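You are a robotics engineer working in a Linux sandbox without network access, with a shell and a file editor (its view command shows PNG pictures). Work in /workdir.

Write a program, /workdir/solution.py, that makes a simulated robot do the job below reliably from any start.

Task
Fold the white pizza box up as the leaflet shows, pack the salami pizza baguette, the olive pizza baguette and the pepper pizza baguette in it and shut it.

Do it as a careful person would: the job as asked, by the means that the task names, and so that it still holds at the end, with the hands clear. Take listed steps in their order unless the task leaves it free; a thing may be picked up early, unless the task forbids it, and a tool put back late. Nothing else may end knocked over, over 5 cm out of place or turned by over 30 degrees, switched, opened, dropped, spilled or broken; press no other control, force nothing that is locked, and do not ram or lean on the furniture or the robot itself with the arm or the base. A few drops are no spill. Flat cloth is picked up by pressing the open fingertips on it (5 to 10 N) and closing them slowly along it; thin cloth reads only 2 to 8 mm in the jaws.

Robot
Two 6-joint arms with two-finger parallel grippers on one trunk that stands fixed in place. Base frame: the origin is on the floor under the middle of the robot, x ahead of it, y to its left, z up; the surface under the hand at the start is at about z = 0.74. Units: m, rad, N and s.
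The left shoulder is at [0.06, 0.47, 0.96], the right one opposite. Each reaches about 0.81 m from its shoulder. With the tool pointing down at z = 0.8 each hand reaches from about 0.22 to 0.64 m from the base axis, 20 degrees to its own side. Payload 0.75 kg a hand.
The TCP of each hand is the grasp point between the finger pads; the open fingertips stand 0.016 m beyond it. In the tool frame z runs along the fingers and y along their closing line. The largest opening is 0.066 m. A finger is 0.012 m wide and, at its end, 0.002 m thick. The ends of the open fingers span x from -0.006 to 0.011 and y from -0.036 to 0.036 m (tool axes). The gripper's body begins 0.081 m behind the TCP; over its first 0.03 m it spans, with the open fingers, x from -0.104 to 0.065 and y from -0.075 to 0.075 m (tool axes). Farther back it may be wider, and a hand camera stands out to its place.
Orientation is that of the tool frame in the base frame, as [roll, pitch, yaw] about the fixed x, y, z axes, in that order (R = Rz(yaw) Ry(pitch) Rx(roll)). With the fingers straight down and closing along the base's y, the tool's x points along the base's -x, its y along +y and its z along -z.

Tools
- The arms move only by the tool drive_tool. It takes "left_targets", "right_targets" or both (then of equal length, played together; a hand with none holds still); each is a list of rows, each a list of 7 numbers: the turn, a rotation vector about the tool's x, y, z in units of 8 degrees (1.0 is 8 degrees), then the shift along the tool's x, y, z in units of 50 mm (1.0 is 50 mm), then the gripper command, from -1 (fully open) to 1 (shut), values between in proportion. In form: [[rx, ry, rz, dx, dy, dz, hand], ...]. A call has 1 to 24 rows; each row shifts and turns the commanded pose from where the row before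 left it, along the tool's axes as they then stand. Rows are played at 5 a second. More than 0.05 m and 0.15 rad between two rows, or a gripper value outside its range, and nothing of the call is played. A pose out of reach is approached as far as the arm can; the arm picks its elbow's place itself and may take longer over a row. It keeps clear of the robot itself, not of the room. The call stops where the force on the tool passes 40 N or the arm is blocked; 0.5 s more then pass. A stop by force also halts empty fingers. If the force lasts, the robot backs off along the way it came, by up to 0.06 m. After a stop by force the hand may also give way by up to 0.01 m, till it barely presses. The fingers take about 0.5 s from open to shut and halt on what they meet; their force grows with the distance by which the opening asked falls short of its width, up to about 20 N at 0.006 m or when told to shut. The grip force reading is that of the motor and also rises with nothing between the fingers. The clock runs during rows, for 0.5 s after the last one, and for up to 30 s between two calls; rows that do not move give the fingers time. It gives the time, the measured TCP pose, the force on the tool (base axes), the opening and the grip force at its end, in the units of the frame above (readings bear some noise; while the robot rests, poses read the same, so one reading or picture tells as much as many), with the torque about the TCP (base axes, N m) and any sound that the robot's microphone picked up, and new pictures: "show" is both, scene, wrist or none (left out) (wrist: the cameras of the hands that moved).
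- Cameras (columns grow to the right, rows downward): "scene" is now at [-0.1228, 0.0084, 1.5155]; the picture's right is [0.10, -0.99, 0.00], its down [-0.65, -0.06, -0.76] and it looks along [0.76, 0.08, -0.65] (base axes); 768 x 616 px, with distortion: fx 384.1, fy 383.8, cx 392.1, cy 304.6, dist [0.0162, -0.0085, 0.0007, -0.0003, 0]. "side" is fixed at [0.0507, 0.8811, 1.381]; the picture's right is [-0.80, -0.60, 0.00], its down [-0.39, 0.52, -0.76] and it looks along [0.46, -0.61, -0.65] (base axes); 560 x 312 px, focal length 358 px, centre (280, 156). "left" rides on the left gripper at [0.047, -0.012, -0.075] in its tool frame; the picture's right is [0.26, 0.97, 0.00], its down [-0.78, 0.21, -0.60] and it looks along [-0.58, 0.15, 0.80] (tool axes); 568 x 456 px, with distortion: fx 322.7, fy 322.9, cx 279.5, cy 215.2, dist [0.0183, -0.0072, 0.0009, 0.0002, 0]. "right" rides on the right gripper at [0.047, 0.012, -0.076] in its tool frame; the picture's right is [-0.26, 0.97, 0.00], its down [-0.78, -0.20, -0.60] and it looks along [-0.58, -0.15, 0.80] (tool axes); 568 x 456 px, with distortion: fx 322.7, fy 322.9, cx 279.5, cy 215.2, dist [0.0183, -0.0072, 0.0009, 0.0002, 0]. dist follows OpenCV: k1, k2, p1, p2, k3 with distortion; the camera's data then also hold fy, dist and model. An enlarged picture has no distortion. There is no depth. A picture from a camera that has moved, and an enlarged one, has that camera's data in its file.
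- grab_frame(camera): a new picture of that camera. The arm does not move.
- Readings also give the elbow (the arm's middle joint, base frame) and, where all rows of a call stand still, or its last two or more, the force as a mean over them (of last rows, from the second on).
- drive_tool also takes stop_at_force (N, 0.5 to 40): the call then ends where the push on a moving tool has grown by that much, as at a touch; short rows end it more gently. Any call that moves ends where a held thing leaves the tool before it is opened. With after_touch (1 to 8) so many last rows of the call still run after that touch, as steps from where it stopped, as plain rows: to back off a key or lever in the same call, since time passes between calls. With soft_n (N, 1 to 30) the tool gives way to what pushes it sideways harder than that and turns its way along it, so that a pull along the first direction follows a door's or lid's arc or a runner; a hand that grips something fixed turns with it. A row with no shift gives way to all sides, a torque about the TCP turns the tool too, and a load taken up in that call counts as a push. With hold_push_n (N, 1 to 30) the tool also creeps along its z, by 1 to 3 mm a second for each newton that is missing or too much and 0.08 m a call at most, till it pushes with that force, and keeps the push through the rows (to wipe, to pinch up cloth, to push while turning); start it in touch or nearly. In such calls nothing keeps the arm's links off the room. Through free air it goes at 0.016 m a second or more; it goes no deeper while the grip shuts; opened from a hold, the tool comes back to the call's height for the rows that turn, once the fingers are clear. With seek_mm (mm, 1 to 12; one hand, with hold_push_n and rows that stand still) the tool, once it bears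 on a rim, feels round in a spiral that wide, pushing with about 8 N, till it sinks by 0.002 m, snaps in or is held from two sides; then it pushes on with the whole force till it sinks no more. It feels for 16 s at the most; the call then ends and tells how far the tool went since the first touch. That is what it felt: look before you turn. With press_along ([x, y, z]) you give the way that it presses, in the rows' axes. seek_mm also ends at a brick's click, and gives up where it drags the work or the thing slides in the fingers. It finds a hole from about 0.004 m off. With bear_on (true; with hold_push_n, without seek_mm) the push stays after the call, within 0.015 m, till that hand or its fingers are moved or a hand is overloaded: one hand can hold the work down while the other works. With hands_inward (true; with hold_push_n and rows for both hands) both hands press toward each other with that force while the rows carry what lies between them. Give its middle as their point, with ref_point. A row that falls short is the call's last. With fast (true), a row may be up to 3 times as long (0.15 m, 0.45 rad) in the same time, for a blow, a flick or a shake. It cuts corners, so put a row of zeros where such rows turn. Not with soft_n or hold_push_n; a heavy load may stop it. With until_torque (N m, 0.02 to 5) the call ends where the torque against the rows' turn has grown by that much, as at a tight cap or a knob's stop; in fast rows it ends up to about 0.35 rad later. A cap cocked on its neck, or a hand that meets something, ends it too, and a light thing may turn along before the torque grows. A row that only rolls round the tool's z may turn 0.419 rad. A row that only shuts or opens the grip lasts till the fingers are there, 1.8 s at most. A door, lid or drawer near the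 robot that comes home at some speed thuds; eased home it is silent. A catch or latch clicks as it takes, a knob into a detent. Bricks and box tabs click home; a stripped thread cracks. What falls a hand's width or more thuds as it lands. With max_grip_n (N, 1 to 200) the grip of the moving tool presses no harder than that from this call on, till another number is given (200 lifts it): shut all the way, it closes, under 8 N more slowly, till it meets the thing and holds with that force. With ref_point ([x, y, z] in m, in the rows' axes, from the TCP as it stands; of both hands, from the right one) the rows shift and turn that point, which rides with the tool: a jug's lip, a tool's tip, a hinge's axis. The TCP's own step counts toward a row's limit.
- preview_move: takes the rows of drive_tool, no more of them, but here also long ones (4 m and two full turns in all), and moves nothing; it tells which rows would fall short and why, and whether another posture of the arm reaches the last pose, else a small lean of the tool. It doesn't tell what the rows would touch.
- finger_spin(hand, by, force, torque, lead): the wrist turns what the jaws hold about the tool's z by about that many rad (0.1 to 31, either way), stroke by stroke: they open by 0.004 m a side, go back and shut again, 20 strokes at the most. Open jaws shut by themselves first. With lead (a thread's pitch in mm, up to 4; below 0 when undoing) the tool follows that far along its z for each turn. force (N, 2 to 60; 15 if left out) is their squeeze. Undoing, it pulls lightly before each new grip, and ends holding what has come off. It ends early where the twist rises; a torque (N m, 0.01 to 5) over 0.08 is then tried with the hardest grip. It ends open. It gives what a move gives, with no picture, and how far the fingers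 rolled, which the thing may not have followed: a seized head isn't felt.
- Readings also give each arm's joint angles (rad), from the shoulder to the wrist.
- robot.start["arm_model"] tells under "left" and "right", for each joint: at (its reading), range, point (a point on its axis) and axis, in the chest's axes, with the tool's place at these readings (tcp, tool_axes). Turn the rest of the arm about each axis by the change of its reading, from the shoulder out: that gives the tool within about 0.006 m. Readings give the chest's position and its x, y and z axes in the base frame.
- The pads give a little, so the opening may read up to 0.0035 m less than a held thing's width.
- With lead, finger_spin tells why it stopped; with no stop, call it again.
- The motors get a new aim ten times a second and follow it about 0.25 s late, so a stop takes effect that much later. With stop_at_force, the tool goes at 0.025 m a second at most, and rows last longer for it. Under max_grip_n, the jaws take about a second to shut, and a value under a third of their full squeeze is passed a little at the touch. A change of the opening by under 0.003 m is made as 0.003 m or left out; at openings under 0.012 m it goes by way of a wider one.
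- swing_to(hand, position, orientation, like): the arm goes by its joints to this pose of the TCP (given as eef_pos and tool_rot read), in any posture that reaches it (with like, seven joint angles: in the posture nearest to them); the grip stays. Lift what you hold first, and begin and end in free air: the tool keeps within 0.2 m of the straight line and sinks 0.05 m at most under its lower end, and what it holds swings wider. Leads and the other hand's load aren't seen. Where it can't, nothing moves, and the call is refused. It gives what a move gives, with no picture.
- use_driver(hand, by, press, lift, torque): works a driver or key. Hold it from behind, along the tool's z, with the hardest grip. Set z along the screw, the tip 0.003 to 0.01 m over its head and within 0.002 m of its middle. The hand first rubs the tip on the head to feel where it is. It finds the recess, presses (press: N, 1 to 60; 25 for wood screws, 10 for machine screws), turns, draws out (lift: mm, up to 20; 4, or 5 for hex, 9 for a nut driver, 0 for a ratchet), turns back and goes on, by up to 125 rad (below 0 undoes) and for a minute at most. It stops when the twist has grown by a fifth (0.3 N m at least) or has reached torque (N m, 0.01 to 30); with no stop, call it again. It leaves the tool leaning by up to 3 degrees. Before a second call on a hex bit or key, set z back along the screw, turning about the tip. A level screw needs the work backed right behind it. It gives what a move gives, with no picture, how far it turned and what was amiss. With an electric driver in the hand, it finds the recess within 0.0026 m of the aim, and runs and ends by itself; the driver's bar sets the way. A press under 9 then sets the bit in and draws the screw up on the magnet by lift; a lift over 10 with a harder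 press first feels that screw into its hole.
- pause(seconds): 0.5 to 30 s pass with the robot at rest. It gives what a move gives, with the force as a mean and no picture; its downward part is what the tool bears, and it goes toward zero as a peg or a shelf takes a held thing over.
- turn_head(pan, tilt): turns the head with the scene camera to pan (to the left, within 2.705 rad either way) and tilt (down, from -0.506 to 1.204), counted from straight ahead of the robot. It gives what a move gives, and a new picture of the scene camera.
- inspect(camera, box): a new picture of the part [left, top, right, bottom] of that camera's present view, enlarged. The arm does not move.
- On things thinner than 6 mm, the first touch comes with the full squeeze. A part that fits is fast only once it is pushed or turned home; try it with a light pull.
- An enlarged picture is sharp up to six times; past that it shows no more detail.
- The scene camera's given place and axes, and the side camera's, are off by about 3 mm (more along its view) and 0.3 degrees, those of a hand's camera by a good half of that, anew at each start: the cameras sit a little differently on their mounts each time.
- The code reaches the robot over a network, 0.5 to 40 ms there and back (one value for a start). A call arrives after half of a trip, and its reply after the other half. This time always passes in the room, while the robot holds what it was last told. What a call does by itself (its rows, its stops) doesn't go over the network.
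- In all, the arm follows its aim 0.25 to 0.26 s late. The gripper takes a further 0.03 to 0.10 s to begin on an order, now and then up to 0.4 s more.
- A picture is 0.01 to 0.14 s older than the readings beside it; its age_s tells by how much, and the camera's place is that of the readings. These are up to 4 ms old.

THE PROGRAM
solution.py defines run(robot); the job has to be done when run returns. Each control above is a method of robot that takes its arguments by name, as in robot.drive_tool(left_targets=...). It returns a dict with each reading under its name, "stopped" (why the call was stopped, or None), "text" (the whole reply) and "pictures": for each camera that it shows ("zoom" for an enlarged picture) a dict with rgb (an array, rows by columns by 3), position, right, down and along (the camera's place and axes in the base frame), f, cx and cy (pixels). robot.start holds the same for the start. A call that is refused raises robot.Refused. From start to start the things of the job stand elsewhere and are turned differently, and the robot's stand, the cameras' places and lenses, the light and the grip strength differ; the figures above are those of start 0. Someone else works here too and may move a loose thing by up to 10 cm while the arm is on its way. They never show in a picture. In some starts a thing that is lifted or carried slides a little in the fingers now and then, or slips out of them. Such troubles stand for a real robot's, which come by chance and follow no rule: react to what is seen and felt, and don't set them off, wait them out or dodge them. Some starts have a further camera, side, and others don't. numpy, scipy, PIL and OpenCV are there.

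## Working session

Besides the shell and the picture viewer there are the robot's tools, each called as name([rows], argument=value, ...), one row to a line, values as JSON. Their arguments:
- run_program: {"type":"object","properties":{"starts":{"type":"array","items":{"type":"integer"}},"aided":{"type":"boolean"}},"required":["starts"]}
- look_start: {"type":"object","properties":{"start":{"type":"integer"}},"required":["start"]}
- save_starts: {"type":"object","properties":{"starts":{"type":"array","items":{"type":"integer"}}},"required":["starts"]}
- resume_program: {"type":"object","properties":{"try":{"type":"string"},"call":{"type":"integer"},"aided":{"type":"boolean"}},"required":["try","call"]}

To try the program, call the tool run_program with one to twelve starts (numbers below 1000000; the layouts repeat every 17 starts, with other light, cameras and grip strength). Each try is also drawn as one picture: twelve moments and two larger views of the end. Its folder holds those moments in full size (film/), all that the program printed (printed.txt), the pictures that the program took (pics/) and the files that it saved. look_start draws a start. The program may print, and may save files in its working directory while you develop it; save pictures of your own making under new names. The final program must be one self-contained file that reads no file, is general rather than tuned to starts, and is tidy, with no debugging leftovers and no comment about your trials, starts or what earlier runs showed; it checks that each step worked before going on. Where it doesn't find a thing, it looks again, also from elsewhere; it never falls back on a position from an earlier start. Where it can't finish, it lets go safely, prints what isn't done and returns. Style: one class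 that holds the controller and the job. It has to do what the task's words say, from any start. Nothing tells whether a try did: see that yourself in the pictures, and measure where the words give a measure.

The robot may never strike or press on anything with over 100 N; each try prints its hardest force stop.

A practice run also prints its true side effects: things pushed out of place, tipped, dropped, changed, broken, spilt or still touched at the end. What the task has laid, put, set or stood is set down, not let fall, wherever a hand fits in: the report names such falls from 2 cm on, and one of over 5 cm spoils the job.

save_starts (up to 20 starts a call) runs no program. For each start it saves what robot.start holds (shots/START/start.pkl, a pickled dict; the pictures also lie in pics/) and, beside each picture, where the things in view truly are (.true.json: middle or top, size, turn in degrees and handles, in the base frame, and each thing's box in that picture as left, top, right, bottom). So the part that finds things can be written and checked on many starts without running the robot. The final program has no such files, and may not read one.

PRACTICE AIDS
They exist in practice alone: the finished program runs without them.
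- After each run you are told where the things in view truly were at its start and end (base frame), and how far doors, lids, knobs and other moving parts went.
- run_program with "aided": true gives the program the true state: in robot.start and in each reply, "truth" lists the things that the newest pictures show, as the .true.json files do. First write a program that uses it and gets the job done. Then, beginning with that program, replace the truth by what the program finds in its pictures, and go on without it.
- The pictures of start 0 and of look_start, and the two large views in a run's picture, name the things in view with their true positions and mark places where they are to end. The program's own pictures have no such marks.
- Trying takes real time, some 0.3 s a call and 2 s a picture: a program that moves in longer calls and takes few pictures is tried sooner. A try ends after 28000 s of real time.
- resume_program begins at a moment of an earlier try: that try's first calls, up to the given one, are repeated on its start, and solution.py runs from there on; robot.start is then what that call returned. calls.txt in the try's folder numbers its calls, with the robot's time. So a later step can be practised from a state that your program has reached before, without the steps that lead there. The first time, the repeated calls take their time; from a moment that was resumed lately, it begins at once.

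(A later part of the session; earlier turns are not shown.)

```bash
cd /workdir; for s in 67 68 69; do echo "=== $s"; sed -n '/== 11/,/== 15/p' runs/075_start$s/log.txt | cut -c1-220 | head -70; done
```

```text
=== 67
 479  1312  == 11 pack the salami baguette
 479  1312  pack salami
 480  1312   LOOK ok 0.81 (0.2s) box [409. 162.] 1.9 err [-1.5  0.3] -0.1 |NS 89/? FS 89/? NB 92/? FB 91/? NF 90/? FF 94/? FW 86/? WT 85/? IW 88/? BW 38/? LID 11/13 NW 85/86 FWi 84/83 FL 84/84 
 481  1312   FOOD salami [ 465. -158.] 84 err [ 1. -3.] -1 | pepper [ 625. -184.] 80 err [ 3. -3.] -1 | olive [ 545. -170.] 84 err [ 2. -2.] 1 | tray [ 542. -170.] -8
 481  1312   arrange
 481  1312    hold_box [378. 108.] 0.006
 481  1312     take right [-106.  -45.   28.] 0.03
 481  1312      approach right [-106.  -45.   28.]
 483  1322         . r 36 at [-107.   -83.9   65.2] off [-0.5  1.3 -0.3] 0.3° w 29.0/30 F [-6. -8.  4.] 
 484  1322       LOOK ok 0.83 (0.2s) box [409. 162.] 1.9 err [-1.9  0.5] -0.1 |NS 89/89 FS 89/89 NB 92/90 FB 91/90 NF 90/90 FF 93/90 FW 87/89 WT 86/86 IW 89/93 BW 38/36 LID 11/? NW 85/? FWi 84/? FL 84/84 
 485  1322       HAND right ok 0.77 (1.5s) tip moved [-0.2  0.3  0. ] joints [-0.3  0.3  0.3 -0.7  1.1 -0.9] base [-1.5  4.7  3.3]
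 486  1325         . r 1 at [-108.2  -83.3   64.8] off [-1.7  1.9 -0.7] 0.4° w 29.0/30 F [-6. -8.  4.] 
 487  1326         . r 5 at [-103.4  -44.6   30.1] off [3.1 0.4 2.1] 0.7° w 29.0/30 F [ -5. -10.   8.] 
 488  1327         . r 1 at [-103.2  -44.1   29.7] off [3.3 0.9 1.7] 0.8° w 29.3/30 F [-0. -2.  6.] 
 489  1328         . r 1 at [-103.3  -43.    30.8] off [3.2 2.  2.8] 0.9° w 29.6/30 F [5. 4. 7.] 
 490  1328         . r 1 at [-104.1  -43.8   29.7] off [2.4 1.2 1.7] 0.6° w 29.9/30 F [8. 9. 6.] 
 490  1328      pinch right
 491  1330         . r 5 at [-107.3  -43.9   29.8] off [-0.8  1.1  1.8] 0.3° w 2.9/0 F [4. 4. 7.] 
 492  1331       . r 1 at [-106.8  -42.    30.5] off [-0.3  3.   5.5] 1.0° w 2.9/0 F [-0. -4.  9.] 
 493  1331     LOOK ok 0.87 (0.2s) box [414. 157.] -3.9 err [-0.3  1.5] -0.1 |NS 91/92 FS 89/89 NB 93/90 FB 92/90 NF 90/90 FF 93/90 FW 85/89 WT 85/87 IW 89/92 BW 39/35 LID 9/? NW 84/? FWi 84/? FL 84/84 
 494  1332       . r 1 at [-109.5  -49.3   30.2] off [-2.5  1.   2.2] 0.7° w 2.9/0 F [ 6.  9. -4.] 
 494  1332     carry [378. 108.]
 495  1334        . r 8 at [-138.7 -106.1   30.7] off [-3.1  2.2  2.7] 0.9° w 2.3/0 F [ 4. 10. -2.] 
 496  1334       . r 1 at [-109.5  -47.6   31.1] off [-2.5  2.8  6.1] 1.1° w 2.0/0 F [-2. -5. 11.] 
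 497  1334     LOOK ok 0.83 (0.2s) box [374. 117.] 4.0 err [0.5 2.5] -0.2 |NS 90/92 FS 90/89 NB 94/90 FB 93/90 NF 90/90 FF 93/90 FW 83/89 WT 86/87 IW 89/92 BW 40/35 LID 9/? NW 85/? FWi 82/? FL 84/84 
 497  1334    release_box
 497  1334     let_go right
 498  1337        . r 3 at [-109.6  -48.2   31.4] off [-2.8  3.3  6.4] 1.0° w 26.1/26 F [0. 1. 0.] max_grip_n
 499  1338        . r 3 at [-109.5 -106.6   69.4] off [-4.5 -0.4 -6.7] 1.2° w 26.1/26 F [ 4.  8. -6.] 
 501  1346       . r 35 at [-121.2 -709.9  312.7] off [ 0.  -0.6  1.4] 0.4° w 29.3/30 F [-7.  4. -6.] 
 502  1346     LOOK ok 0.81 (0.2s) box [376. 109.] 6.6 err [-1.8 -0.2] -0.4 |NS 91/? FS 89/? NB 91/? FB 91/? NF 95/? FF 95/? FW 85/? WT 86/? IW 88/? BW 37/? LID 11/13 NW 85/86 FWi 84/83 FL 84/84 
 502  1346    drag_tray [-125.   20.    0.]
 503  1346     FOOD salami [ 465. -157.] 84 err [ 1. -2.] -1 | pepper [ 625. -183.] 80 err [ 3. -2.] -1 | olive [ 545. -171.] 84 err [ 2. -3.] 1 | tray [ 543. -171.] -8
 505  1354       . r 28 at [  97.4 -286.2   83.8] off [0.8 1.6 1.8] 0.9° w 60.9/60 F [-4. -4.  2.] 
 506  1354     SIGHT moved [-6.  0.  0.] -2
 506  1354     SIGHT moved [-7.  2.  0.] -1
 507  1356       . r 5 at [  96.1 -286.4   31.7] off [-0.6  1.5 -0.3] 0.2° w 60.9/60 F [3. 2. 3.] 
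 508  1357       . r 1 at [  94.4 -288.5   28.1] off [-2.3 -0.7 -3.9] 0.6° w 60.9/60 F [-8. -5.  3.] 
 509  1358       . r 1 at [  97.  -289.7   30.1] off [ 0.3 -1.9 -1.9] 0.5° w 60.9/60 F [-3. -2. -4.] 
 510  1358       . r 1 at [  97.7 -288.9   29.6] off [ 1.  -1.1 -2.4] 0.3° w 60.9/60 F [15. 10. -5.] 
 511  1360       . r 4 at [  93.4 -290.3    6.6] off [-3.3 -2.5 -5.4] 0.8° w 60.9/60 F [-8. -5.  2.] 
 511  1360     drag right [-125.   20.    0.] 9
 511  1360      press_down right 9
 512  1360         . r 1 at [  93.9 -290.     5.7] off [-2.8 -2.1 -4.3] 0.7° w 60.9/60 F [-7. -4.  3.] 
 513  1363         . r 10 at [  96.5 -288.5    4.4] off [-0.2 -0.7 -5.6] 0.2° w 61.2/60 F [-13.  -8.  11.] hold_push_n
 514  1367        . r 19 at [ -11.7 -257.2    5.7] off [13.8 -3.7 -4.3] 1.5° w 60.9/60 F [13.  5. 13.] hold_push_n
 515  1368        . r 3 at [ -26.6 -253.     5.9] off [12.9 -2.4 -4.1] 1.3° w 60.9/60 F [13.  6. 12.] hold_push_n
 517  1370        . r 3 at [ -26.3 -252.3   66.5] off [0.5 0.9 0.5] 0.2° w 60.9/60 F [-2. -1. -6.] 
 519  1377       . r 28 at [-156.3 -695.2  311.5] off [-1.5 -0.1  0.2] 0.1° w 60.9/60 F [ 0. -1.  3.] 
 520  1377     FOOD pepper [ 515. -172.] 76 err [ 3. -2.] -1 | salami [ 351. -138.] 80 err [ 2. -2.] -3 | olive [ 437. -154.] 80 err [ 2. -1.] 2 | tray [ 432. -154.] -10
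 521  1377   FOOD pepper [ 515. -172.] 76 err [ 3. -2.] -1 | salami [ 351. -138.] 80 err [ 2. -2.] -3 | olive [ 437. -156.] 80 err [ 2. -3.] 2 | tray [ 433. -155.] -10
 521  1377  MISS the salami baguette is out of reach < pack
 521  1377  back_off
 521  1377   find_box
 523  1379    LOOK ok 0.74 (5.4s) box [378. 109.] 6.6 err [-0.1  0.4] -0.4 |NS 88/? FS 91/? NB 94/? FB 92/? NF 98/? FF 94/? FW 85/? WT 106/? IW 92/? BW 35/? LID 13/13 NW 83/86 FWi 84/83 FL 83/84 
 524  1379    LOOK ok 0.87 (0.2s) box [377. 109.] 6.6 err [-1.  -0.3] -0.4 |NS 90/? FS 89/? NB 91/? FB 90/? NF 98/? FF 95/? FW 86/? WT 107/? IW 91/? BW 36/? LID 12/13 NW 85/86 FWi 83/83 FL 84/84 
 524  1379  pack salami
 525  1379   LOOK ok 0.89 (0.2s) box [377. 109.] 6.6 err [-1.3 -0.4] -0.4 |NS 91/? FS 89/? NB 91/? FB 90/? NF 98/? FF 95/? FW 86/? WT 108/? IW 91/? BW 36/? LID 12/13 NW 85/86 FWi 83/83 FL 84/84 
 526  1379   FOOD pepper [ 515. -172.] 76 err [ 3. -2.] -1 | salami [ 351. -138.] 84 err [ 2. -2.] 1 | olive [ 437. -154.] 80 err [ 2. -1.] 2 | tray [ 432. -154.] -10
 526  1379   grasp_baguette left [ 351. -138.  739.] 35
 528  1394      . l 31 at [ -57.1 -243.    87.2] off [-3.3 -0.7 -1.6] 0.2° w 66.1/66 F [-8. 12.  2.] 
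 529  1394    SIGHT moved [ 0. -3.  0.] -6
 530  1395      . l 5 at [ -54.4 -245.7   35.5] off [-0.3 -0.4 -1.3] 0.4° w 66.1/66 F [-10.  14.   4.] 
 531  1397      . l 5 at [ -53.9 -246.2    8.8] off [ 0.2 -1.   0. ] 0.3° w 65.8/66 F [-9. 15.  6.] 
 532  1400      . l 8 at [ -54.  -248.9    8.6] off [ 0.2 -3.6 -0.2] 0.9° w 50.2/0 F [  8. -10.   4.] max_grip_n
 533  1402      . l 7 at [ -53.3 -247.2   85.9] off [ 0.8 -1.9 -2.9] 0.4° w 49.9/0 F [-0. -0. -6.] 
 534  1406     . l 18 at [54.1 -8.5 85.1] off [-0.9 -1.5 -2.2] 0.3° w 49.9/0 F [ 9. -7. -4.] 
 535  1406   LOOK ok 0.85 (0.2s) box [377. 109.] 6.6 err [-1.5 -0. ] -0.1 |NS 91/92 FS 89/89 NB 91/90 FB 90/90 NF 98/90!! FF 95/90 FW 86/89 WT 107/87!! IW 90/92 BW 36/35 LID 12/? NW 85/? FWi 83/83 FL 84/? 
 536  1407     . l 1 at [53.6 -7.3 85.1] off [-1.4 -0.3 -2.2] 0.4° w 49.9/0 F [10. -7. -5.] 
 537  1407   LOOK ok 0.85 (0.2s) box [377. 109.] 6.6 err [-1.5 -0. ] -0.1 |NS 91/92 FS 89/89 NB 91/90 FB 90/90 NF 99/90!! FF 95/90 FW 86/89 WT 107/87!! IW 91/92 BW 36/35 LID 12/? NW 85/? FWi 83/83 FL 84/? 
=== 68
 434  1201  == 11 pack the salami baguette
 434  1201  pack salami
 435  1201   LOOK ok 0.88 (0.2s) box [444. 160.] 1.4 err [3.3 3.7] 0.4 |NS 90/? FS 89/? NB 90/? FB 90/? NF 90/? FF 94/? FW 87/? WT 89/? IW 89/? BW 32/? LID 21/22 NW 85/86 FWi 87/86 FL 84/84 
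 436  1201   FOOD salami [481. -97.] 92 err [9. 2.] -1 | pepper [643. -99.] 88 err [10.  2.] -1 | olive [561. -99.] 92 err [9. 1.] 1 | tray [558. -97.] 2
 436  1201   arrange
 436  1201    hold_box [425. 229.] 0.006
 436  1201     take right [-106.  -45.   28.] 0.03
 436  1201      approach right [-106.  -45.   28.]
 438  1211         . r 35 at [-108.8  -82.8   68.4] off [-2.3  2.4  2.9] 0.3° w 28.7/30 F [-8. -9.  2.] 
 439  1211       LOOK ok 0.90 (0.2s) box [444. 160.] 1.4 err [3.4 3.3] 0.2 |NS 90/90 FS 89/89 NB 90/89 FB 89/88 NF 90/90 FF 94/90 FW 87/89 WT 89/88 IW 89/91 BW 32/30 LID 21/? NW 85/? FWi 87/? FL 84/84 
 440  1211       HAND right ok 0.78 (1.4s) tip moved [ 0.5 -0.   0. ] joints [-1.1 -0.  -0.1  4.2 -2.  -1.8] base [-1.7 -4.3  0.5]
 441  1214         . r 1 at [-108.   -83.9   66.6] off [-1.5  1.3  1.1] 0.1° w 28.7/30 F [2. 2. 3.] 
 442  1215         . r 5 at [-106.2  -44.7   30.1] off [0.3 0.3 2.1] 0.3° w 28.7/30 F [ -6. -10.   6.] 
 443  1216         . r 1 at [-105.7  -44.2   30.1] off [0.8 0.8 2.1] 0.5° w 28.7/30 F [ -6. -10.   7.] 
 444  1217         . r 1 at [-105.7  -43.9   30. ] off [0.8 1.1 2. ] 0.4° w 28.7/30 F [ -5. -10.   7.] 
 445  1218         . r 1 at [-105.9  -43.8   30.1] off [0.6 1.2 2.1] 0.3° w 29.0/30 F [4. 1. 8.] 
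 445  1218      pinch right
 446  1219         . r 5 at [-106.6  -43.8   30.5] off [-0.1  1.2  2.5] 0.3° w 2.4/0 F [3. 1. 8.] 
 447  1220       . r 1 at [-105.5  -42.4   30.3] off [1.  2.6 5.3] 0.6° w 2.4/0 F [ -7. -12.  11.] 
 448  1220     LOOK ok 0.91 (0.2s) box [452. 155.] -3.0 err [4.5 4. ] 0.2 |NS 90/91 FS 90/89 NB 91/89 FB 90/88 NF 90/90 FF 95/90 FW 86/90 WT 89/89 IW 89/90 BW 33/30 LID 19/? NW 84/86 FWi 87/? FL 84/? 
 449  1221       . r 1 at [-111.2  -46.5   30.1] off [-0.8  2.1  2.1] 0.3° w 2.1/0 F [ 5.  8. -3.] 
 449  1221     carry [425. 229.]
 450  1224        . r 10 at [-135.6   19.    30.5] off [2.4 0.4 2.5] 0.6° w 1.8/0 F [ -7. -15.   7.] 
 451  1224       . r 1 at [-108.6  -46.4   30.9] off [1.7 2.2 5.9] 0.6° w 1.8/0 F [ -6. -14.  10.] 
 452  1224     LOOK ok 0.90 (0.2s) box [424. 235.] 3.3 err [4.1 4.5] 0.4 |NS 90/91 FS 88/89 NB 92/89 FB 91/88 NF 90/90 FF 93/90 FW 85/89 WT 89/89 IW 89/90 BW 34/30 LID 18/? NW 84/? FWi 84/? FL 85/84 
 452  1224    release_box
 452  1224     let_go right
 453  1226        . r 3 at [-110.8  -43.7   30.9] off [1.2 4.1 5.9] 0.9° w 25.5/26 F [ -8. -15.   8.] max_grip_n
 454  1227        . r 3 at [-112.1 -101.2   71.5] off [-1.   1.5 -4.7] 0.3° w 25.9/26 F [ 6. 11. -5.] 
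 456  1235       . r 35 at [-153.8 -830.7  314.4] off [-2.  -1.   2.4] 0.3° w 29.0/30 F [ 0. -0.  4.] 
 457  1235     LOOK ok 0.89 (0.2s) box [425. 227.] 5.4 err [2.6 2.9] 0.4 |NS 91/? FS 88/? NB 90/89 FB 89/88 NF 90/? FF 95/? FW 87/? WT 89/? IW 89/? BW 32/31 LID 20/21 NW 85/86 FWi 86/86 FL 84/84 
 457  1235    drag_tray [-136.   80.    0.]
 458  1235     FOOD salami [481. -98.] 92 err [9. 1.] -1 | olive [561. -98.] 92 err [9. 2.] 1 | pepper [ 643. -100.] 88 err [10.  1.] -1 | tray [557. -98.] 2
 460  1244       . r 31 at [  66.  -331.3   88. ] off [1.2 2.3 6. ] 1.0° w 58.8/60 F [3. 2. 3.] 
 461  1244     SIGHT moved [-1.  0.  0.] -2
 461  1244     SIGHT moved [-1. -2.  0.] 0
 462  1245       . r 5 at [  61.5 -333.3   30.8] off [-3.3  0.3 -1.2] 0.5° w 58.8/60 F [-0. -1.  3.] 
 463  1246       . r 1 at [  62.4 -333.7   29.9] off [-2.4 -0.  -2.1] 0.3° w 58.8/60 F [-11.  -9.   2.] 
 464  1247       . r 1 at [  64.7 -333.6   31.4] off [-0.1  0.  -0.6] 0.3° w 58.8/60 F [-15. -13.   2.] 
 465  1248       . r 4 at [  64.9 -334.8    9. ] off [ 0.2 -1.2 -3. ] 0.2° w 58.8/60 F [-2. -1.  3.] 
 465  1248     drag right [-136.   80.    0.] 9
 465  1248      press_down right 9
 466  1249         . r 1 at [  65.6 -334.3    7.6] off [ 0.8 -0.7 -2.4] 0.2° w 58.8/60 F [2. 2. 2.] 
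 467  1252         . r 10 at [  67.  -333.9    5.9] off [ 2.3 -0.3 -4.1] 0.6° w 59.2/60 F [-13. -10.  13.] hold_push_n
 468  1257        . r 23 at [ -43.4 -245.9    6.7] off [19.4 -4.7 -3.3] 1.9° w 59.2/60 F [10.  6. 11.] hold_push_n
 469  1258        . r 3 at [ -60.4 -240.2    6.7] off [19.6 -3.3 -3.3] 1.8° w 58.8/60 F [13. 10. 12.] hold_push_n
 471  1260        . r 3 at [ -59.4 -240.    67. ] off [ 1.1 -0.   0.4] 0.1° w 58.8/60 F [-0. -0. -5.] 
 473  1268       . r 33 at [-183.6 -816.4  313.6] off [-1.3 -0.8  1.6] 0.2° w 58.8/60 F [-0. -0.  3.] 
 474  1268     FOOD salami [349. -14.] 88 err [7. 2.] -2 | pepper [509. -26.] 84 err [8. 2.] -2 | olive [429. -20.] 88 err [8. 2.] 0 | tray [426. -19.] -2
 475  1268   FOOD salami [349. -15.] 88 err [7. 1.] -2 | pepper [509. -25.] 88 err [8. 3.] 2 | olive [429. -19.] 88 err [8. 3.] 0 | tray [427. -20.] -2
 475  1268   grasp_baguette left [349. -15. 739.] 0
 477  1276      . l 29 at [ -98.9 -236.1   88. ] off [-0.3 -2.5  1.5] 0.3° w 66.1/66 F [-8. 14.  1.] 
 478  1276    SIGHT moved [-1. -3.  0.] 1
 479  1278      . l 5 at [-101.6 -237.6   34.3] off [-1.7 -1.1 -0.2] 0.2° w 66.1/66 F [ 1. -3.  4.] 
 480  1279      . l 1 at [-101.3 -234.8   31. ] off [-1.4  1.7 -3.5] 0.3° w 66.1/66 F [  6. -10.  -4.] 
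 481  1280      . l 1 at [-100.2 -234.5   33.6] off [-0.3  1.9 -0.9] 0.5° w 66.1/66 F [ 3. -6. -5.] 
 482  1280      . l 1 at [ -99.5 -237.8   35.3] off [ 0.3 -1.3  0.8] 0.4° w 66.1/66 F [ 4. -8. -4.] 
 483  1282      . l 5 at [-101.1 -234.2    6.7] off [-1.3  2.3  0.2] 0.5° w 65.8/66 F [-5.  7.  8.] 
 484  1286      . l 8 at [ -99.6 -234.9    6.2] off [ 0.2  1.6 -0.3] 0.2° w 47.9/0 F [-3.  9.  9.] max_grip_n
 485  1288      . l 7 at [ -99.7 -234.4   82. ] off [ 0.2  2.  -4.5] 0.7° w 47.9/0 F [-0.  1. -7.] 
 486  1292     . l 19 at [52.3 -7.3 79.9] off [-2.7 -0.3 -5.6] 0.8° w 47.9/0 F [ 9. -5. -3.] 
 487  1292   LOOK ok 0.85 (0.2s) box [425. 227.] 5.4 err [2.7 3.2] 0.2 |NS 91/91 FS 89/89 NB 90/89 FB 89/88 NF 95/90 FF 96/90 FW 87/89 WT 88/89 IW 89/90 BW 32/31 LID 20/? NW 85/? FWi 86/86 FL 84/? 
 488  1293     . l 1 at [54.5 -7.4 82. ] off [-0.5 -0.4 -3.5] 0.4° w 47.9/0 F [-3.  0. -6.] 
 489  1293   LOOK ok 0.86 (0.3s) box [426. 227.] 5.3 err [2.7 3.1] 0.2 |NS 91/91 FS 89/89 NB 90/89 FB 89/88 NF 95/90 FF 96/90 FW 87/89 WT 88/89 IW 89/90 BW 32/31 LID 20/? NW 85/? FWi 87/86 FL 84/? 
 490  1295     . l 5 at [51.7 -4.6 31.1] off [-3.3  2.4 -4.4] 0.9° w 47.9/0 F [ 2. -1.  2.] 
 491  1296     . l 1 at [54.  -5.2 32.8] off [-1.   1.8 -2.7] 0.4° w 47.9/0 F [-3.  3. -4.] 
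 492  1296     . l 1 at [54.4 -7.7 34.1] off [-0.6 -0.7 -1.4] 0.3° w 47.9/0 F [-3.  2. -6.] 
 493  1297     . l 1 at [54.3 -8.8 34.3] off [-0.7 -1.8 -1.2] 0.3° w 47.9/0 F [ 8. -4. -4.] 
 494  1299     . l 7 at [53.  -6.2  3.9] off [-2.   0.8 -1.6] 0.7° w 47.9/0 F [0. 1. 7.] 
 495  1301     . l 4 at [53.6 -6.9  3.8] off [-1.4  0.1 -1.7] 0.5° w 57.7/58 F [ 2. -1. 11.] max_grip_n
=== 69
 468  1315  == 11 pack the salami baguette
 468  1315  pack salami
 469  1315   LOOK ok 0.80 (0.2s) box [419. 184.] 1.2 err [0.7 0.3] 0.2 |NS 91/? FS 89/? NB 90/89 FB 90/? NF 95/? FF 95/? FW 87/? WT 92/? IW 90/? BW 32/32 LID 20/20 NW 86/87 FWi 84/85 FL 84/84 
 470  1315   FOOD salami [353. -24.] 88 err [ 3. -1.] -2 | pepper [513. -38.] 88 err [ 4. -2.] 2 | olive [433. -30.] 88 err [ 4. -1.] 0 | tray [430. -32.] -2
 470  1315   arrange
 470  1315    hold_box [378. 234.] 0.006
 470  1315     take right [-106.  -45.   28.] 0.03
 470  1315      approach right [-106.  -45.   28.]
 472  1325         . r 36 at [-106.6  -83.    66.3] off [-0.1  2.2  0.8] 0.2° w 28.8/30 F [-4. -9.  4.] 
 473  1325       LOOK ok 0.86 (0.2s) box [419. 183.] 1.2 err [0.2 0. ] -0.1 |NS 90/90 FS 89/89 NB 90/89 FB 89/? NF 95/90 FF 95/90 FW 87/89 WT 92/91 IW 90/88 BW 32/32 LID 19/? NW 86/? FWi 84/? FL 84/84 
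 474  1325       HAND right FAIL 0.22 (1.1s) tip moved [0. 0. 0.] joints [-0.4  0.   0.   0.6  1.5  1.8] base [ 2.6 -0.   0.5]
 475  1327         . r 1 at [-106.5  -82.5   66. ] off [-0.   2.7  0.5] 0.2° w 28.8/30 F [-3. -6.  4.] 
 476  1329         . r 5 at [-105.6  -42.6   29.9] off [0.9 2.4 1.9] 0.2° w 28.8/30 F [ -5. -10.   7.] 
 477  1330         . r 1 at [-105.5  -42.1   30. ] off [1.  2.9 2. ] 0.6° w 28.8/30 F [ 7. 12. -4.] 
 478  1330         . r 1 at [-105.8  -42.8   29.7] off [0.7 2.2 1.7] 0.7° w 29.0/30 F [ 6. 12. -4.] 
 479  1331         . r 1 at [-107.4  -44.4   30.2] off [-0.9  0.6  2.2] 0.6° w 29.0/30 F [ 4. 10. -4.] 
 479  1331      pinch right
 480  1333         . r 5 at [-106.4  -44.9   31. ] off [0.1 0.1 3. ] 0.7° w 1.9/0 F [ 6. 10.  0.] 
 481  1334       . r 1 at [-104.9  -43.4   30.4] off [1.6 1.6 5.4] 0.7° w 1.9/0 F [ -6. -12.  13.] 
 482  1334     LOOK ok 0.85 (0.2s) box [422. 183.] 0.1 err [ 0.2 -0. ] -0.0 |NS 90/91 FS 89/89 NB 90/89 FB 89/? NF 95/90 FF 95/90 FW 87/89 WT 92/91 IW 90/89 BW 32/32 LID 19/? NW 86/? FWi 84/? FL 85/84 
 483  1334       . r 1 at [-108.2  -46.9   30.6] off [ 0.4 -0.2  2.6] 0.8° w 1.9/0 F [ 6. 10.  0.] 
 483  1334     carry [378. 234.]
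 484  1337        . r 9 at [-145.6    3.9   30.5] off [ 6.5 -0.6  2.5] 0.7° w 1.9/0 F [ -4. -12.   9.] 
 485  1338       . r 1 at [-102.5  -46.    30.4] off [6.1 0.7 5.4] 0.7° w 1.9/0 F [-0. -8. 10.] 
 486  1338     LOOK ok 0.90 (0.2s) box [384. 234.] 0.3 err [1.6 0.8] 0.1 |NS 90/91 FS 89/89 NB 91/89 FB 90/88 NF 95/90 FF 95/90 FW 86/89 WT 91/91 IW 90/89 BW 34/32 LID 17/? NW 86/? FWi 83/? FL 85/84 
 486  1338    release_box
 486  1338     let_go right
 487  1339        . r 3 at [-113.8  -43.3   30.4] off [1.3 2.6 5.4] 0.6° w 25.9/26 F [-3. -8. 10.] max_grip_n
 488  1340        . r 3 at [-116.4 -102.8   67.8] off [-2.1 -2.1 -8.3] 0.9° w 25.9/26 F [ 6. 10. -6.] 
 490  1349       . r 36 at [ -81.6 -831.7  311.8] off [-1.2  1.3  1. ] 0.3° w 28.8/30 F [0. 1. 4.] 
 491  1349     LOOK ok 0.78 (0.1s) box [383. 222.] 1.4 err [0.3 0.1] 0.4 |NS 90/? FS 89/? NB 91/89 FB 90/88 NF 96/? FF 95/? FW 86/? WT 91/? IW 90/? BW 33/32 LID 19/20 NW 87/87 FWi 84/85 FL 85/84 
 491  1349    drag_tray [-25.  20.   0.]
 492  1349     FOOD salami [353. -24.] 88 err [ 3. -1.] -2 | pepper [513. -38.] 88 err [ 4. -2.] 2 | olive [433. -30.] 88 err [ 4. -0.] 0 | tray [431. -31.] -2
 494  1357       . r 32 at [   4.3 -250.3   82. ] off [0.2 1.7 0. ] 0.2° w 58.8/60 F [ -7. -10.   0.] 
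 495  1357     SIGHT moved [-4. -1.  0.] 0
 495  1357     SIGHT moved [-4.  0.  0.] 0
 496  1359       . r 5 at [   3.8 -250.6   30.5] off [-0.3  1.3 -1.5] 0.2° w 58.8/60 F [2. 2. 4.] 
 497  1360       . r 1 at [   2.9 -252.5   27.8] off [-1.3 -0.6 -4.2] 0.5° w 58.8/60 F [10. 12. -3.] 
 498  1361       . r 1 at [   3.1 -252.7   28.7] off [-1.1 -0.8 -3.3] 0.5° w 58.8/60 F [10. 14. -3.] 
 499  1362       . r 1 at [   5.6 -250.3   33. ] off [1.4 1.7 1. ] 0.4° w 58.8/60 F [ 9.  9. -5.] 
 500  1363       . r 4 at [   2.7 -254.2    8.8] off [-1.5 -2.3 -3.2] 0.2° w 58.8/60 F [-0.  0.  4.] 
 500  1363     drag right [-25.  20.   0.] 9
 500  1363      press_down right 9
 501  1364         . r 1 at [   2.5 -254.7    6. ] off [-1.7 -2.8 -4. ] 0.4° w 58.8/60 F [-2. -3.  3.] 
 502  1366         . r 10 at [   3.9 -252.2    5.1] off [-0.3 -0.2 -4.9] 0.2° w 60.7/60 F [-6. -8. 11.] hold_push_n
 503  1368        . r 5 at [ -12.  -236.9    5.4] off [ 8.6 -5.5 -4.6] 0.8° w 61.0/60 F [ -5. -14.  10.] hold_push_n
 504  1369        . r 2 at [ -20.1 -230.5    5.1] off [ 9.5 -4.5 -4.9] 1.1° w 61.0/60 F [ -1. -11.  15.] hold_push_n
 506  1371        . r 3 at [ -19.7 -229.7   64.9] off [ 0.7  0.8 -0.3] 0.2° w 61.2/60 F [-1. -1. -5.] 
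 508  1379       . r 33 at [ -95.7 -818.   312.8] off [-1.   1.4  2. ] 0.3° w 61.2/60 F [0. 0. 4.] 
 509  1379     FOOD salami [333.  -4.] 88 err [4. 0.] -2 | pepper [493. -18.] 84 err [ 4. -1.] -2 | olive [413. -12.] 88 err [ 4. -2.] 0 | tray [410. -12.] -2
 510  1379   FOOD salami [333.  -4.] 88 err [ 4. -0.] -2 | pepper [493. -18.] 84 err [ 4. -1.] -2 | olive [413. -12.] 88 err [ 4. -2.] 0 | tray [411. -13.] -2
 510  1379   grasp_baguette left [333.  -4. 739.] 0
 512  1387      . l 29 at [ -51.1 -227.4   88.2] off [ 4.1 -2.8  1.7] 0.3° w 64.8/66 F [-7. 13.  1.] 
 513  1387    SIGHT moved [-4. -2.  0.] 0
 514  1389      . l 5 at [ -53.7 -227.2   34.6] off [ 5.5 -0.7  0.1] 0.3° w 64.8/66 F [ 2. -2.  4.] 
 515  1390      . l 1 at [ -60.6 -224.4   27.6] off [-1.3  2.1 -6.9] 0.7° w 64.8/66 F [  7. -12.  -4.] 
 516  1390      . l 1 at [ -61.  -225.9   31.3] off [-1.7  0.6 -3.2] 0.4° w 64.8/66 F [  8. -16.  -4.] 
 517  1391      . l 1 at [ -59.7 -225.9   33.2] off [-0.5  0.6 -1.3] 0.3° w 64.8/66 F [ 1. -2. -4.] 
 518  1393      . l 5 at [ -59.5 -225.1    5.1] off [-0.2  1.4 -1.4] 0.1° w 64.8/66 F [ 1. -2.  7.] 
 519  1396      . l 8 at [ -58.8 -225.3    5. ] off [ 0.5  1.2 -1.5] 0.2° w 48.2/0 F [-3.  4.  8.] max_grip_n
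 520  1398      . l 7 at [ -58.7 -225.    82.7] off [ 0.6  1.5 -3.8] 0.5° w 48.0/0 F [-1.  0. -7.] 
 521  1402     . l 17 at [51.8 -6.6 81.6] off [-3.2  0.4 -3.9] 0.7° w 48.0/0 F [10. -7. -3.] 
 522  1402   LOOK ok 0.78 (0.2s) box [383. 222.] 1.4 err [-0.1  0.4] -0.1 |NS 91/91 FS 88/89 NB 90/89 FB 90/88 NF 95/90 FF 95/90 FW 86/89 WT 91/91 IW 90/88 BW 33/32 LID 18/? NW 86/? FWi 84/85 FL 84/? 
 523  1403     . l 1 at [51.8 -6.4 81.8] off [-3.2  0.6 -3.7] 0.7° w 48.0/0 F [10. -8. -4.] 
 524  1403   LOOK ok 0.80 (0.2s) box [383. 222.] 1.4 err [-0.2  0.3] -0.1 |NS 91/91 FS 88/89 NB 90/89 FB 90/88 NF 95/90 FF 95/90 FW 86/89 WT 91/91 IW 90/88 BW 33/32 LID 18/? NW 86/? FWi 84/85 FL 84/? 
 525  1405     . l 5 at [52.9 -6.2 33.2] off [-2.1  0.8 -2.3] 0.4° w 48.0/0 F [ 1. -1.  3.] 
 526  1406     . l 1 at [52.9 -5.8 32.3] off [-2.1  1.2 -3.2] 0.5° w 48.0/0 F [-8.  5.  1.] 
 527  1407     . l 1 at [55.  -5.8 33.2] off [-0.   1.2 -2.3] 0.2° w 48.0/0 F [-1.  1. -5.] 
 528  1408     . l 1 at [55.7 -6.9 34.8] off [ 0.7  0.1 -0.7] 0.3° w 48.0/0 F [-2.  0. -5.] 
 529  1409     . l 7 at [53.7 -5.9  4.3] off [-1.3  1.1 -1.2] 0.2° w 48.0/0 F [ 2. -0.  4.] 
```

```bash
cd /workdir; for s in 68 69; do echo "=== $s"; sed -n '/== 12/,/== 15/p' runs/075_start$s/log.txt | grep -v '\. [lr] 1 at' | sed 's/|NS.*//' | cut -c1-170 | head -64; done
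```

```text
=== 68
 501  1311  == 12 pack the olive baguette
 501  1311  pack olive
 502  1311   LOOK ok 0.89 (0.2s) box [431. 226.] 5.6 err [2.9 3.5] 0.6 
 503  1311   FOOD salami [483. 229.] 96 err [6. 5.] 0 | pepper [509. -25.] 88 err [8. 3.] 2 | olive [427. -19.] 88 err [6. 3.] 0 | tray [425. -20.] -2
 503  1311   grasp_baguette left [427. -19. 739.] 10
 505  1320      . l 29 at [ -28.8 -247.3   87.8] off [-1.5 -3.2  0.6] 0.1° w 64.0/66 F [-12.  14.   0.] 
 506  1320    SIGHT moved [ 1. -6.  0.] -2
 507  1321      . l 5 at [ -28.3 -251.9   34.7] off [-1.4 -1.7 -0.5] 0.2° w 64.0/66 F [-12.  15.   2.] 
 510  1324      . l 5 at [ -26.8 -250.6    7.3] off [ 0.1 -0.4  0.2] 0.2° w 63.7/66 F [-12.  15.   7.] 
 511  1328      . l 8 at [ -26.9 -252.6    7.3] off [-0.1 -2.4  0.1] 0.3° w 43.0/0 F [-8. 11.  5.] max_grip_n
 512  1330      . l 7 at [ -23.7 -251.    89.2] off [ 3.1 -0.9  2.1] 0.5° w 43.0/0 F [ 0. -1. -7.] 
 513  1334     . l 17 at [-16.3  -8.5  85.7] off [ 1.7 -1.5 -0.5] 0.6° w 43.0/0 F [ 9. -6. -4.] 
 514  1334   LOOK ok 0.89 (0.2s) box [431. 227.] 5.6 err [2.6 3.5] 0.2 
 516  1335   LOOK ok 0.90 (0.2s) box [431. 227.] 5.6 err [2.6 3.6] 0.2 
 517  1337     . l 5 at [-15.9  -8.6  37.3] off [ 2.1 -1.6  1.2] 0.4° w 43.0/0 F [ 1. -1.  3.] 
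 520  1340     . l 6 at [-19.8  -6.9   5.3] off [-1.8  0.1 -0.9] 0.4° w 43.0/0 F [-1. -1.  9.] 
 521  1342     . l 5 at [-0.8 -7.4  5.5] off [-1.8 -0.4 -0.7] 0.5° w 42.7/0 F [-11.   4.   6.] 
 522  1344     . l 4 at [ 0.  -7.6  5.5] off [-1.  -0.6 -0.7] 0.3° w 57.7/58 F [-6.  2.  6.] max_grip_n
 523  1346     . l 7 at [ 2.1 -5.8 82.4] off [ 1.1  1.2 -3.8] 0.4° w 57.7/58 F [-1.  0. -6.] 
 525  1352     . l 28 at [-86.5 388.4 310.1] off [-2.2 -0.7 -0.8] 0.7° w 57.7/58 F [-4. -3. -2.] 
 526  1352   LOOK ok 0.85 (0.2s) box [453. 227.] 7.1 err [3.4 3. ] 0.1 
 527  1352  FOOD salami [505. 231.] 96 err [7. 5.] -2 | pepper [509. -25.] 88 err [8. 3.] 2 | olive [435. 229.] 100 err [5. 4.] 1 | tray [426. -21.] -2
 528  1354  CHECKPOINT 13 call 528
 528  1354  == 13 pack the pepper baguette
 528  1354  pack pepper
 529  1354   LOOK ok 0.84 (0.2s) box [453. 227.] 7.1 err [3.4 2.8] 0.1 
 530  1354   FOOD salami [505. 230.] 96 err [7. 4.] -2 | pepper [509. -26.] 88 err [8. 2.] 2 | olive [437. 228.] 100 err [7. 3.] 1 | tray [425. -20.] -2
 530  1354   grasp_baguette left [509. -26. 739.] 35
 532  1362      . l 29 at [  22.9 -257.5   85.3] off [-1.   0.2 -3.5] 0.2° w 63.7/66 F [-14.  11.   2.] 
 533  1362    SIGHT moved [ -1. -10.   0.] -5
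 534  1364      . l 5 at [  22.5 -269.2   38.4] off [ 0.8 -1.6  1.6] 0.5° w 63.7/66 F [-3.  4.  3.] 
 537  1367      . l 5 at [  21.3 -268.    36.1] off [-0.4 -0.4 -0.7] 0.3° w 63.7/66 F [11. -8. -4.] 
 537  1367  MISS the left arm doesn't reach < play < play < follow < grasp_baguette < pack
 537  1367  back_off
 538  1368     . l 3 at [  20.7 -267.3   36.6] off [-0.9  0.2 -0.2] 0.4° w 63.7/66 F [ 0.  0. -4.] max_grip_n
 539  1370     . l 6 at [  31.8 -230.    93.2] off [ 0.4 -1.4 -1. ] 0.5° w 63.7/66 F [ 16. -12.  -4.] 
 541  1376     . l 28 at [-95.1 394.7 314.2] off [1.4 1.1 3.3] 0.2° w 63.7/66 F [9. 3. 3.] 
 541  1376   find_box
 543  1377    LOOK ok 0.78 (4.3s) box [454. 228.] 7.2 err [3.5 4. ] 0.2 
 544  1377    LOOK ok 0.84 (0.2s) box [454. 227.] 7.1 err [3.6 3. ] 0.1 
 544  1377  pack pepper
 545  1377   LOOK ok 0.84 (0.2s) box [454. 227.] 7.1 err [3.6 2.8] 0.1 
 546  1377   FOOD salami [505. 231.] 96 err [7. 5.] -2 | pepper [509. -25.] 88 err [8. 3.] 2 | olive [435. 229.] 100 err [5. 4.] 1 | tray [426. -21.] -2
 546  1377   grasp_baguette left [509. -25. 739.] 35
 548  1390      . l 29 at [  24.2 -258.3   88.7] off [ 0.5 -1.  -0.1] 0.2° w 63.7/66 F [-5.  4.  2.] 
 549  1390    SIGHT moved [  0. -10.   0.] -5
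 550  1392      . l 5 at [  21.2 -268.1   35.8] off [-1.3 -0.9 -1. ] 0.2° w 63.7/66 F [-15.  13.   3.] 
 551  1392      . l 5 at [  22.5 -268.3   37.1] off [-0.  -1.1  0.3] 0.4° w 63.7/66 F [-8.  7.  3.] 
 551  1392  MISS the left arm doesn't reach < play < play < follow < grasp_baguette < pack
 551  1392  back_off
 552  1393     . l 3 at [  22.7 -268.1   36.9] off [ 0.3 -0.9  0.1] 0.3° w 63.7/66 F [-6.  3.  3.] max_grip_n
 553  1395     . l 6 at [  33.  -230.1   94.9] off [ 0.7 -1.8  0.8] 0.3° w 63.7/66 F [ 15. -12.  -3.] 
 555  1402     . l 28 at [-97.  393.2 311.9] off [-0.4 -0.4  1. ] 0.3° w 63.7/66 F [8. 3. 3.] 
 555  1402   find_box
 557  1403    LOOK ok 0.78 (4.9s) box [454. 228.] 7.2 err [4.3 4.4] 0.2 
 558  1403    LOOK ok 0.84 (0.2s) box [454. 227.] 7.1 err [3.6 2.9] 0.1 
 558  1403  pack pepper
 559  1403   LOOK ok 0.83 (0.2s) box [454. 227.] 7.1 err [3.6 2.8] 0.1 
 560  1403   FOOD salami [505. 230.] 96 err [7. 4.] -2 | pepper [509. -26.] 88 err [8. 2.] 2 | olive [437. 228.] 100 err [7. 3.] 1 | tray [425. -20.] -2
 560  1403   grasp_baguette left [509. -26. 740.] 35
 562  1416      . l 29 at [  24.1 -257.4   87.2] off [ 0.4  0.3 -1.6] 0.4° w 63.7/66 F [-15.  11.   2.] 
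 563  1416    SIGHT moved [-1. -9.  0.] -4
 564  1418      . l 5 at [  21.2 -266.2   35.8] off [-0.3  0.3 -1. ] 0.3° w 63.7/66 F [-13.  11.   5.] 
 565  1419      . l 5 at [  24.  -270.9   22.1] off [ 1.6 -3.4  9.3] 1.1° w 63.7/66 F [-21.  18.   6.] 
=== 69
 536  1423  == 12 pack the olive baguette
 536  1423  pack olive
 537  1423   LOOK ok 0.77 (0.2s) box [382. 222.] 1.4 err [-0.1  0.3] 0.4 
 538  1423   FOOD salami [439. 218.] 92 err [ 4. -1.] -1 | pepper [493. -18.] 84 err [ 4. -1.] -2 | olive [413. -12.] 88 err [ 4. -2.] 0 | tray [411. -13.] -2
 538  1423   arrange
 538  1423    hold_box [378. 243.] 0.006
 538  1423     take right [-106.  -45.   28.] 0.03
 538  1423      approach right [-106.  -45.   28.]
 540  1433         . r 37 at [-104.7  -83.4   67.3] off [1.8 1.8 1.8] 0.6° w 31.2/30 F [-3. -6.  3.] 
 541  1433       LOOK ok 0.92 (0.2s) box [382. 222.] 1.4 err [-0.2  0.3] 0.1 
 542  1433       HAND right FAIL 0.57 (1.4s) tip moved [0. 0. 0.] joints [-0.4  0.   0.   0.6  1.5  1.8] base [2.6 0.  0.5]
 544  1437         . r 5 at [-104.9  -44.    29.9] off [1.6 1.  1.9] 0.6° w 31.2/30 F [ -5. -12.   7.] 
 547  1439      pinch right
 548  1441         . r 5 at [-105.5  -44.1   29.9] off [1.  0.9 1.9] 0.3° w 2.4/0 F [ 3.  3. 10.] 
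 550  1442     LOOK ok 0.88 (0.2s) box [388. 217.] -3.2 err [0.4 1.4] -0.2 
 551  1443     carry [378. 243.]
 552  1444        . r 4 at [-114.6  -30.1   29.7] off [ 2.1 -1.   1.7] 0.7° w 2.2/0 F [ -5. -15.   9.] 
 554  1445     LOOK ok 0.86 (0.2s) box [379. 246.] 1.3 err [1.2 2.3] -0.3 
 554  1445    release_box
 554  1445     let_go right
 555  1447        . r 3 at [-111.4  -46.9   30.3] off [-1.   2.7  5.3] 0.4° w 25.9/26 F [ -6. -10.   9.] max_grip_n
 556  1448        . r 3 at [-109.  -106.1   72.1] off [-1.7 -1.7 -4.1] 0.7° w 26.2/26 F [ 5. 11. -5.] 
 558  1456       . r 36 at [ -92.4 -844.1  311.7] off [-2.2  0.1  0.9] 0.3° w 29.0/30 F [-1.  1.  1.] 
 559  1456     LOOK ok 0.80 (0.2s) box [379. 238.] 4.7 err [0.2 0.3] -0.3 
 559  1456    drag_tray [-5. 10.  0.]
 560  1456     FOOD salami [433. 238.] 96 err [3. 1.] -1 | pepper [493. -18.] 84 err [ 4. -1.] -2 | olive [413. -12.] 88 err [ 4. -2.] 0 | tray [410. -12.] -2
 562  1465       . r 33 at [ -44.3 -245.5   82.2] off [ 3.2 -0.2  0.2] 0.5° w 59.0/60 F [ -8. -14.  -0.] 
 564  1466       . r 5 at [ -46.2 -245.7   30.9] off [ 1.3 -0.4 -1.1] 0.4° w 59.0/60 F [-0.  1.  3.] 
 568  1470       . r 4 at [ -47.9 -245.1   11.2] off [-0.4  0.2 -0.8] 0.4° w 59.0/60 F [3. 4. 3.] 
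 568  1470     drag right [-5. 10.  0.] 9
 568  1470      press_down right 9
 570  1473         . r 10 at [ -48.1 -244.6    5. ] off [-0.6  0.7 -5. ] 0.6° w 59.5/60 F [ 0.  1. 11.] hold_push_n
 571  1474        . r 2 at [ -47.7 -238.9    5.3] off [ 3.7 -3.9 -4.7] 0.6° w 59.3/60 F [ -7. -16.   9.] hold_push_n
 575  1478        . r 3 at [ -48.5 -234.7   65.4] off [0.4 0.4 0.3] 0.2° w 59.0/60 F [-1. -1. -6.] 
 577  1486       . r 33 at [-140.4 -828.5  312.6] off [-0.9  0.7  1.8] 0.3° w 59.0/60 F [1. 1. 2.] 
 578  1486     FOOD salami [433. 238.] 96 err [3. 1.] -1 | pepper [493. -14.] 84 err [5. 0.] -1 | olive [411.  -8.] 88 err [ 3. -2.] 1 | tray [409.  -9.] -2
 579  1486   FOOD salami [433. 238.] 96 err [3. 1.] -1 | pepper [493. -14.] 84 err [ 5. -0.] -1 | olive [411.  -6.] 88 err [ 3. -0.] 1 | tray [410.  -8.] -2
 579  1486   grasp_baguette left [411.  -6. 739.] 10
 581  1494      . l 29 at [  13.6 -248.7   88.2] off [ 2.  -2.3  1. ] 0.1° w 64.1/66 F [-11.  12.   1.] 
 582  1494    SIGHT moved [-2. -3.  0.] -3
 583  1496      . l 5 at [  13.1 -250.    35.7] off [ 3.8 -0.9  0.5] 0.3° w 64.1/66 F [ 2. -2.  3.] 
 587  1499      . l 5 at [   8.2 -250.1    6.5] off [-1.1 -1.  -0.7] 0.2° w 64.1/66 F [-2.  2.  3.] 
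 588  1503      . l 8 at [   7.9 -250.7    6.4] off [-1.4 -1.6 -0.8] 0.3° w 43.9/0 F [-8. 10.  4.] max_grip_n
 589  1505      . l 7 at [   8.7 -250.7   85.5] off [-0.7 -1.5 -1.7] 0.5° w 43.7/0 F [ 1. -1. -6.] 
 590  1509     . l 17 at [-20.4  -7.6  83.8] off [-2.4 -0.6 -2.4] 0.2° w 43.7/0 F [ 8. -6. -4.] 
 591  1509   LOOK ok 0.79 (0.2s) box [379. 238.] 4.7 err [0.4 0.6] -0.0 
 593  1510   LOOK ok 0.77 (0.2s) box [379. 238.] 4.7 err [0.3 0.7] 0.0 
 594  1512     . l 5 at [-18.5  -6.7  37.2] off [-0.5  0.3  1. ] 0.7° w 43.7/0 F [ 2. -1.  2.] 
 597  1515     . l 6 at [-18.8  -5.2   5.6] off [-0.8  1.8 -0.6] 0.3° w 43.9/0 F [-1.  1.  8.] 
 598  1517     . l 5 at [-0.8 -7.3  5.4] off [-1.8 -0.3 -0.8] 0.3° w 41.5/0 F [-9.  4.  8.] 
 599  1519     . l 4 at [-0.8 -7.3  5.3] off [-1.8 -0.3 -0.9] 0.4° w 57.6/58 F [0. 0. 0.] max_grip_n
 600  1521     . l 7 at [ 0.3 -6.3 82.4] off [-0.7  0.7 -3.8] 0.8° w 57.6/58 F [-0.  0. -6.] 
 602  1528     . l 28 at [-34.8 371.3 314.3] off [ 1.5 -0.5  3.7] 0.4° w 57.6/58 F [-5. -3. -3.] 
 603  1528   LOOK ok 0.86 (0.2s) box [390. 237.] 5.1 err [-0.   0.2] 0.1 
 604  1528  FOOD salami [445. 238.] 96 err [3. 1.] 0 | pepper [493. -14.] 84 err [ 5. -0.] -1 | olive [383. 236.] 96 err [4. 1.] 0 | tray [409.  -9.] -2
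 605  1530  CHECKPOINT 13 call 605
 605  1530  == 13 pack the pepper baguette
 605  1530  pack pepper
 606  1530   LOOK ok 0.82 (0.2s) box [390. 237.] 5.1 err [0.1 0.2] 0.1 
 607  1530   FOOD salami [445. 237.] 96 err [3. 0.] 0 | pepper [493. -15.] 84 err [ 5. -1.] -1 | olive [383. 235.] 96 err [4. 0.] 0 | tray [410.  -8.] -2
 607  1530   arrange
 607  1530    hold_box [378. 238.] 0.006
 607  1530     take right [-106.  -45.   28.] 0.03
 607  1530      approach right [-106.  -45.   28.]
```

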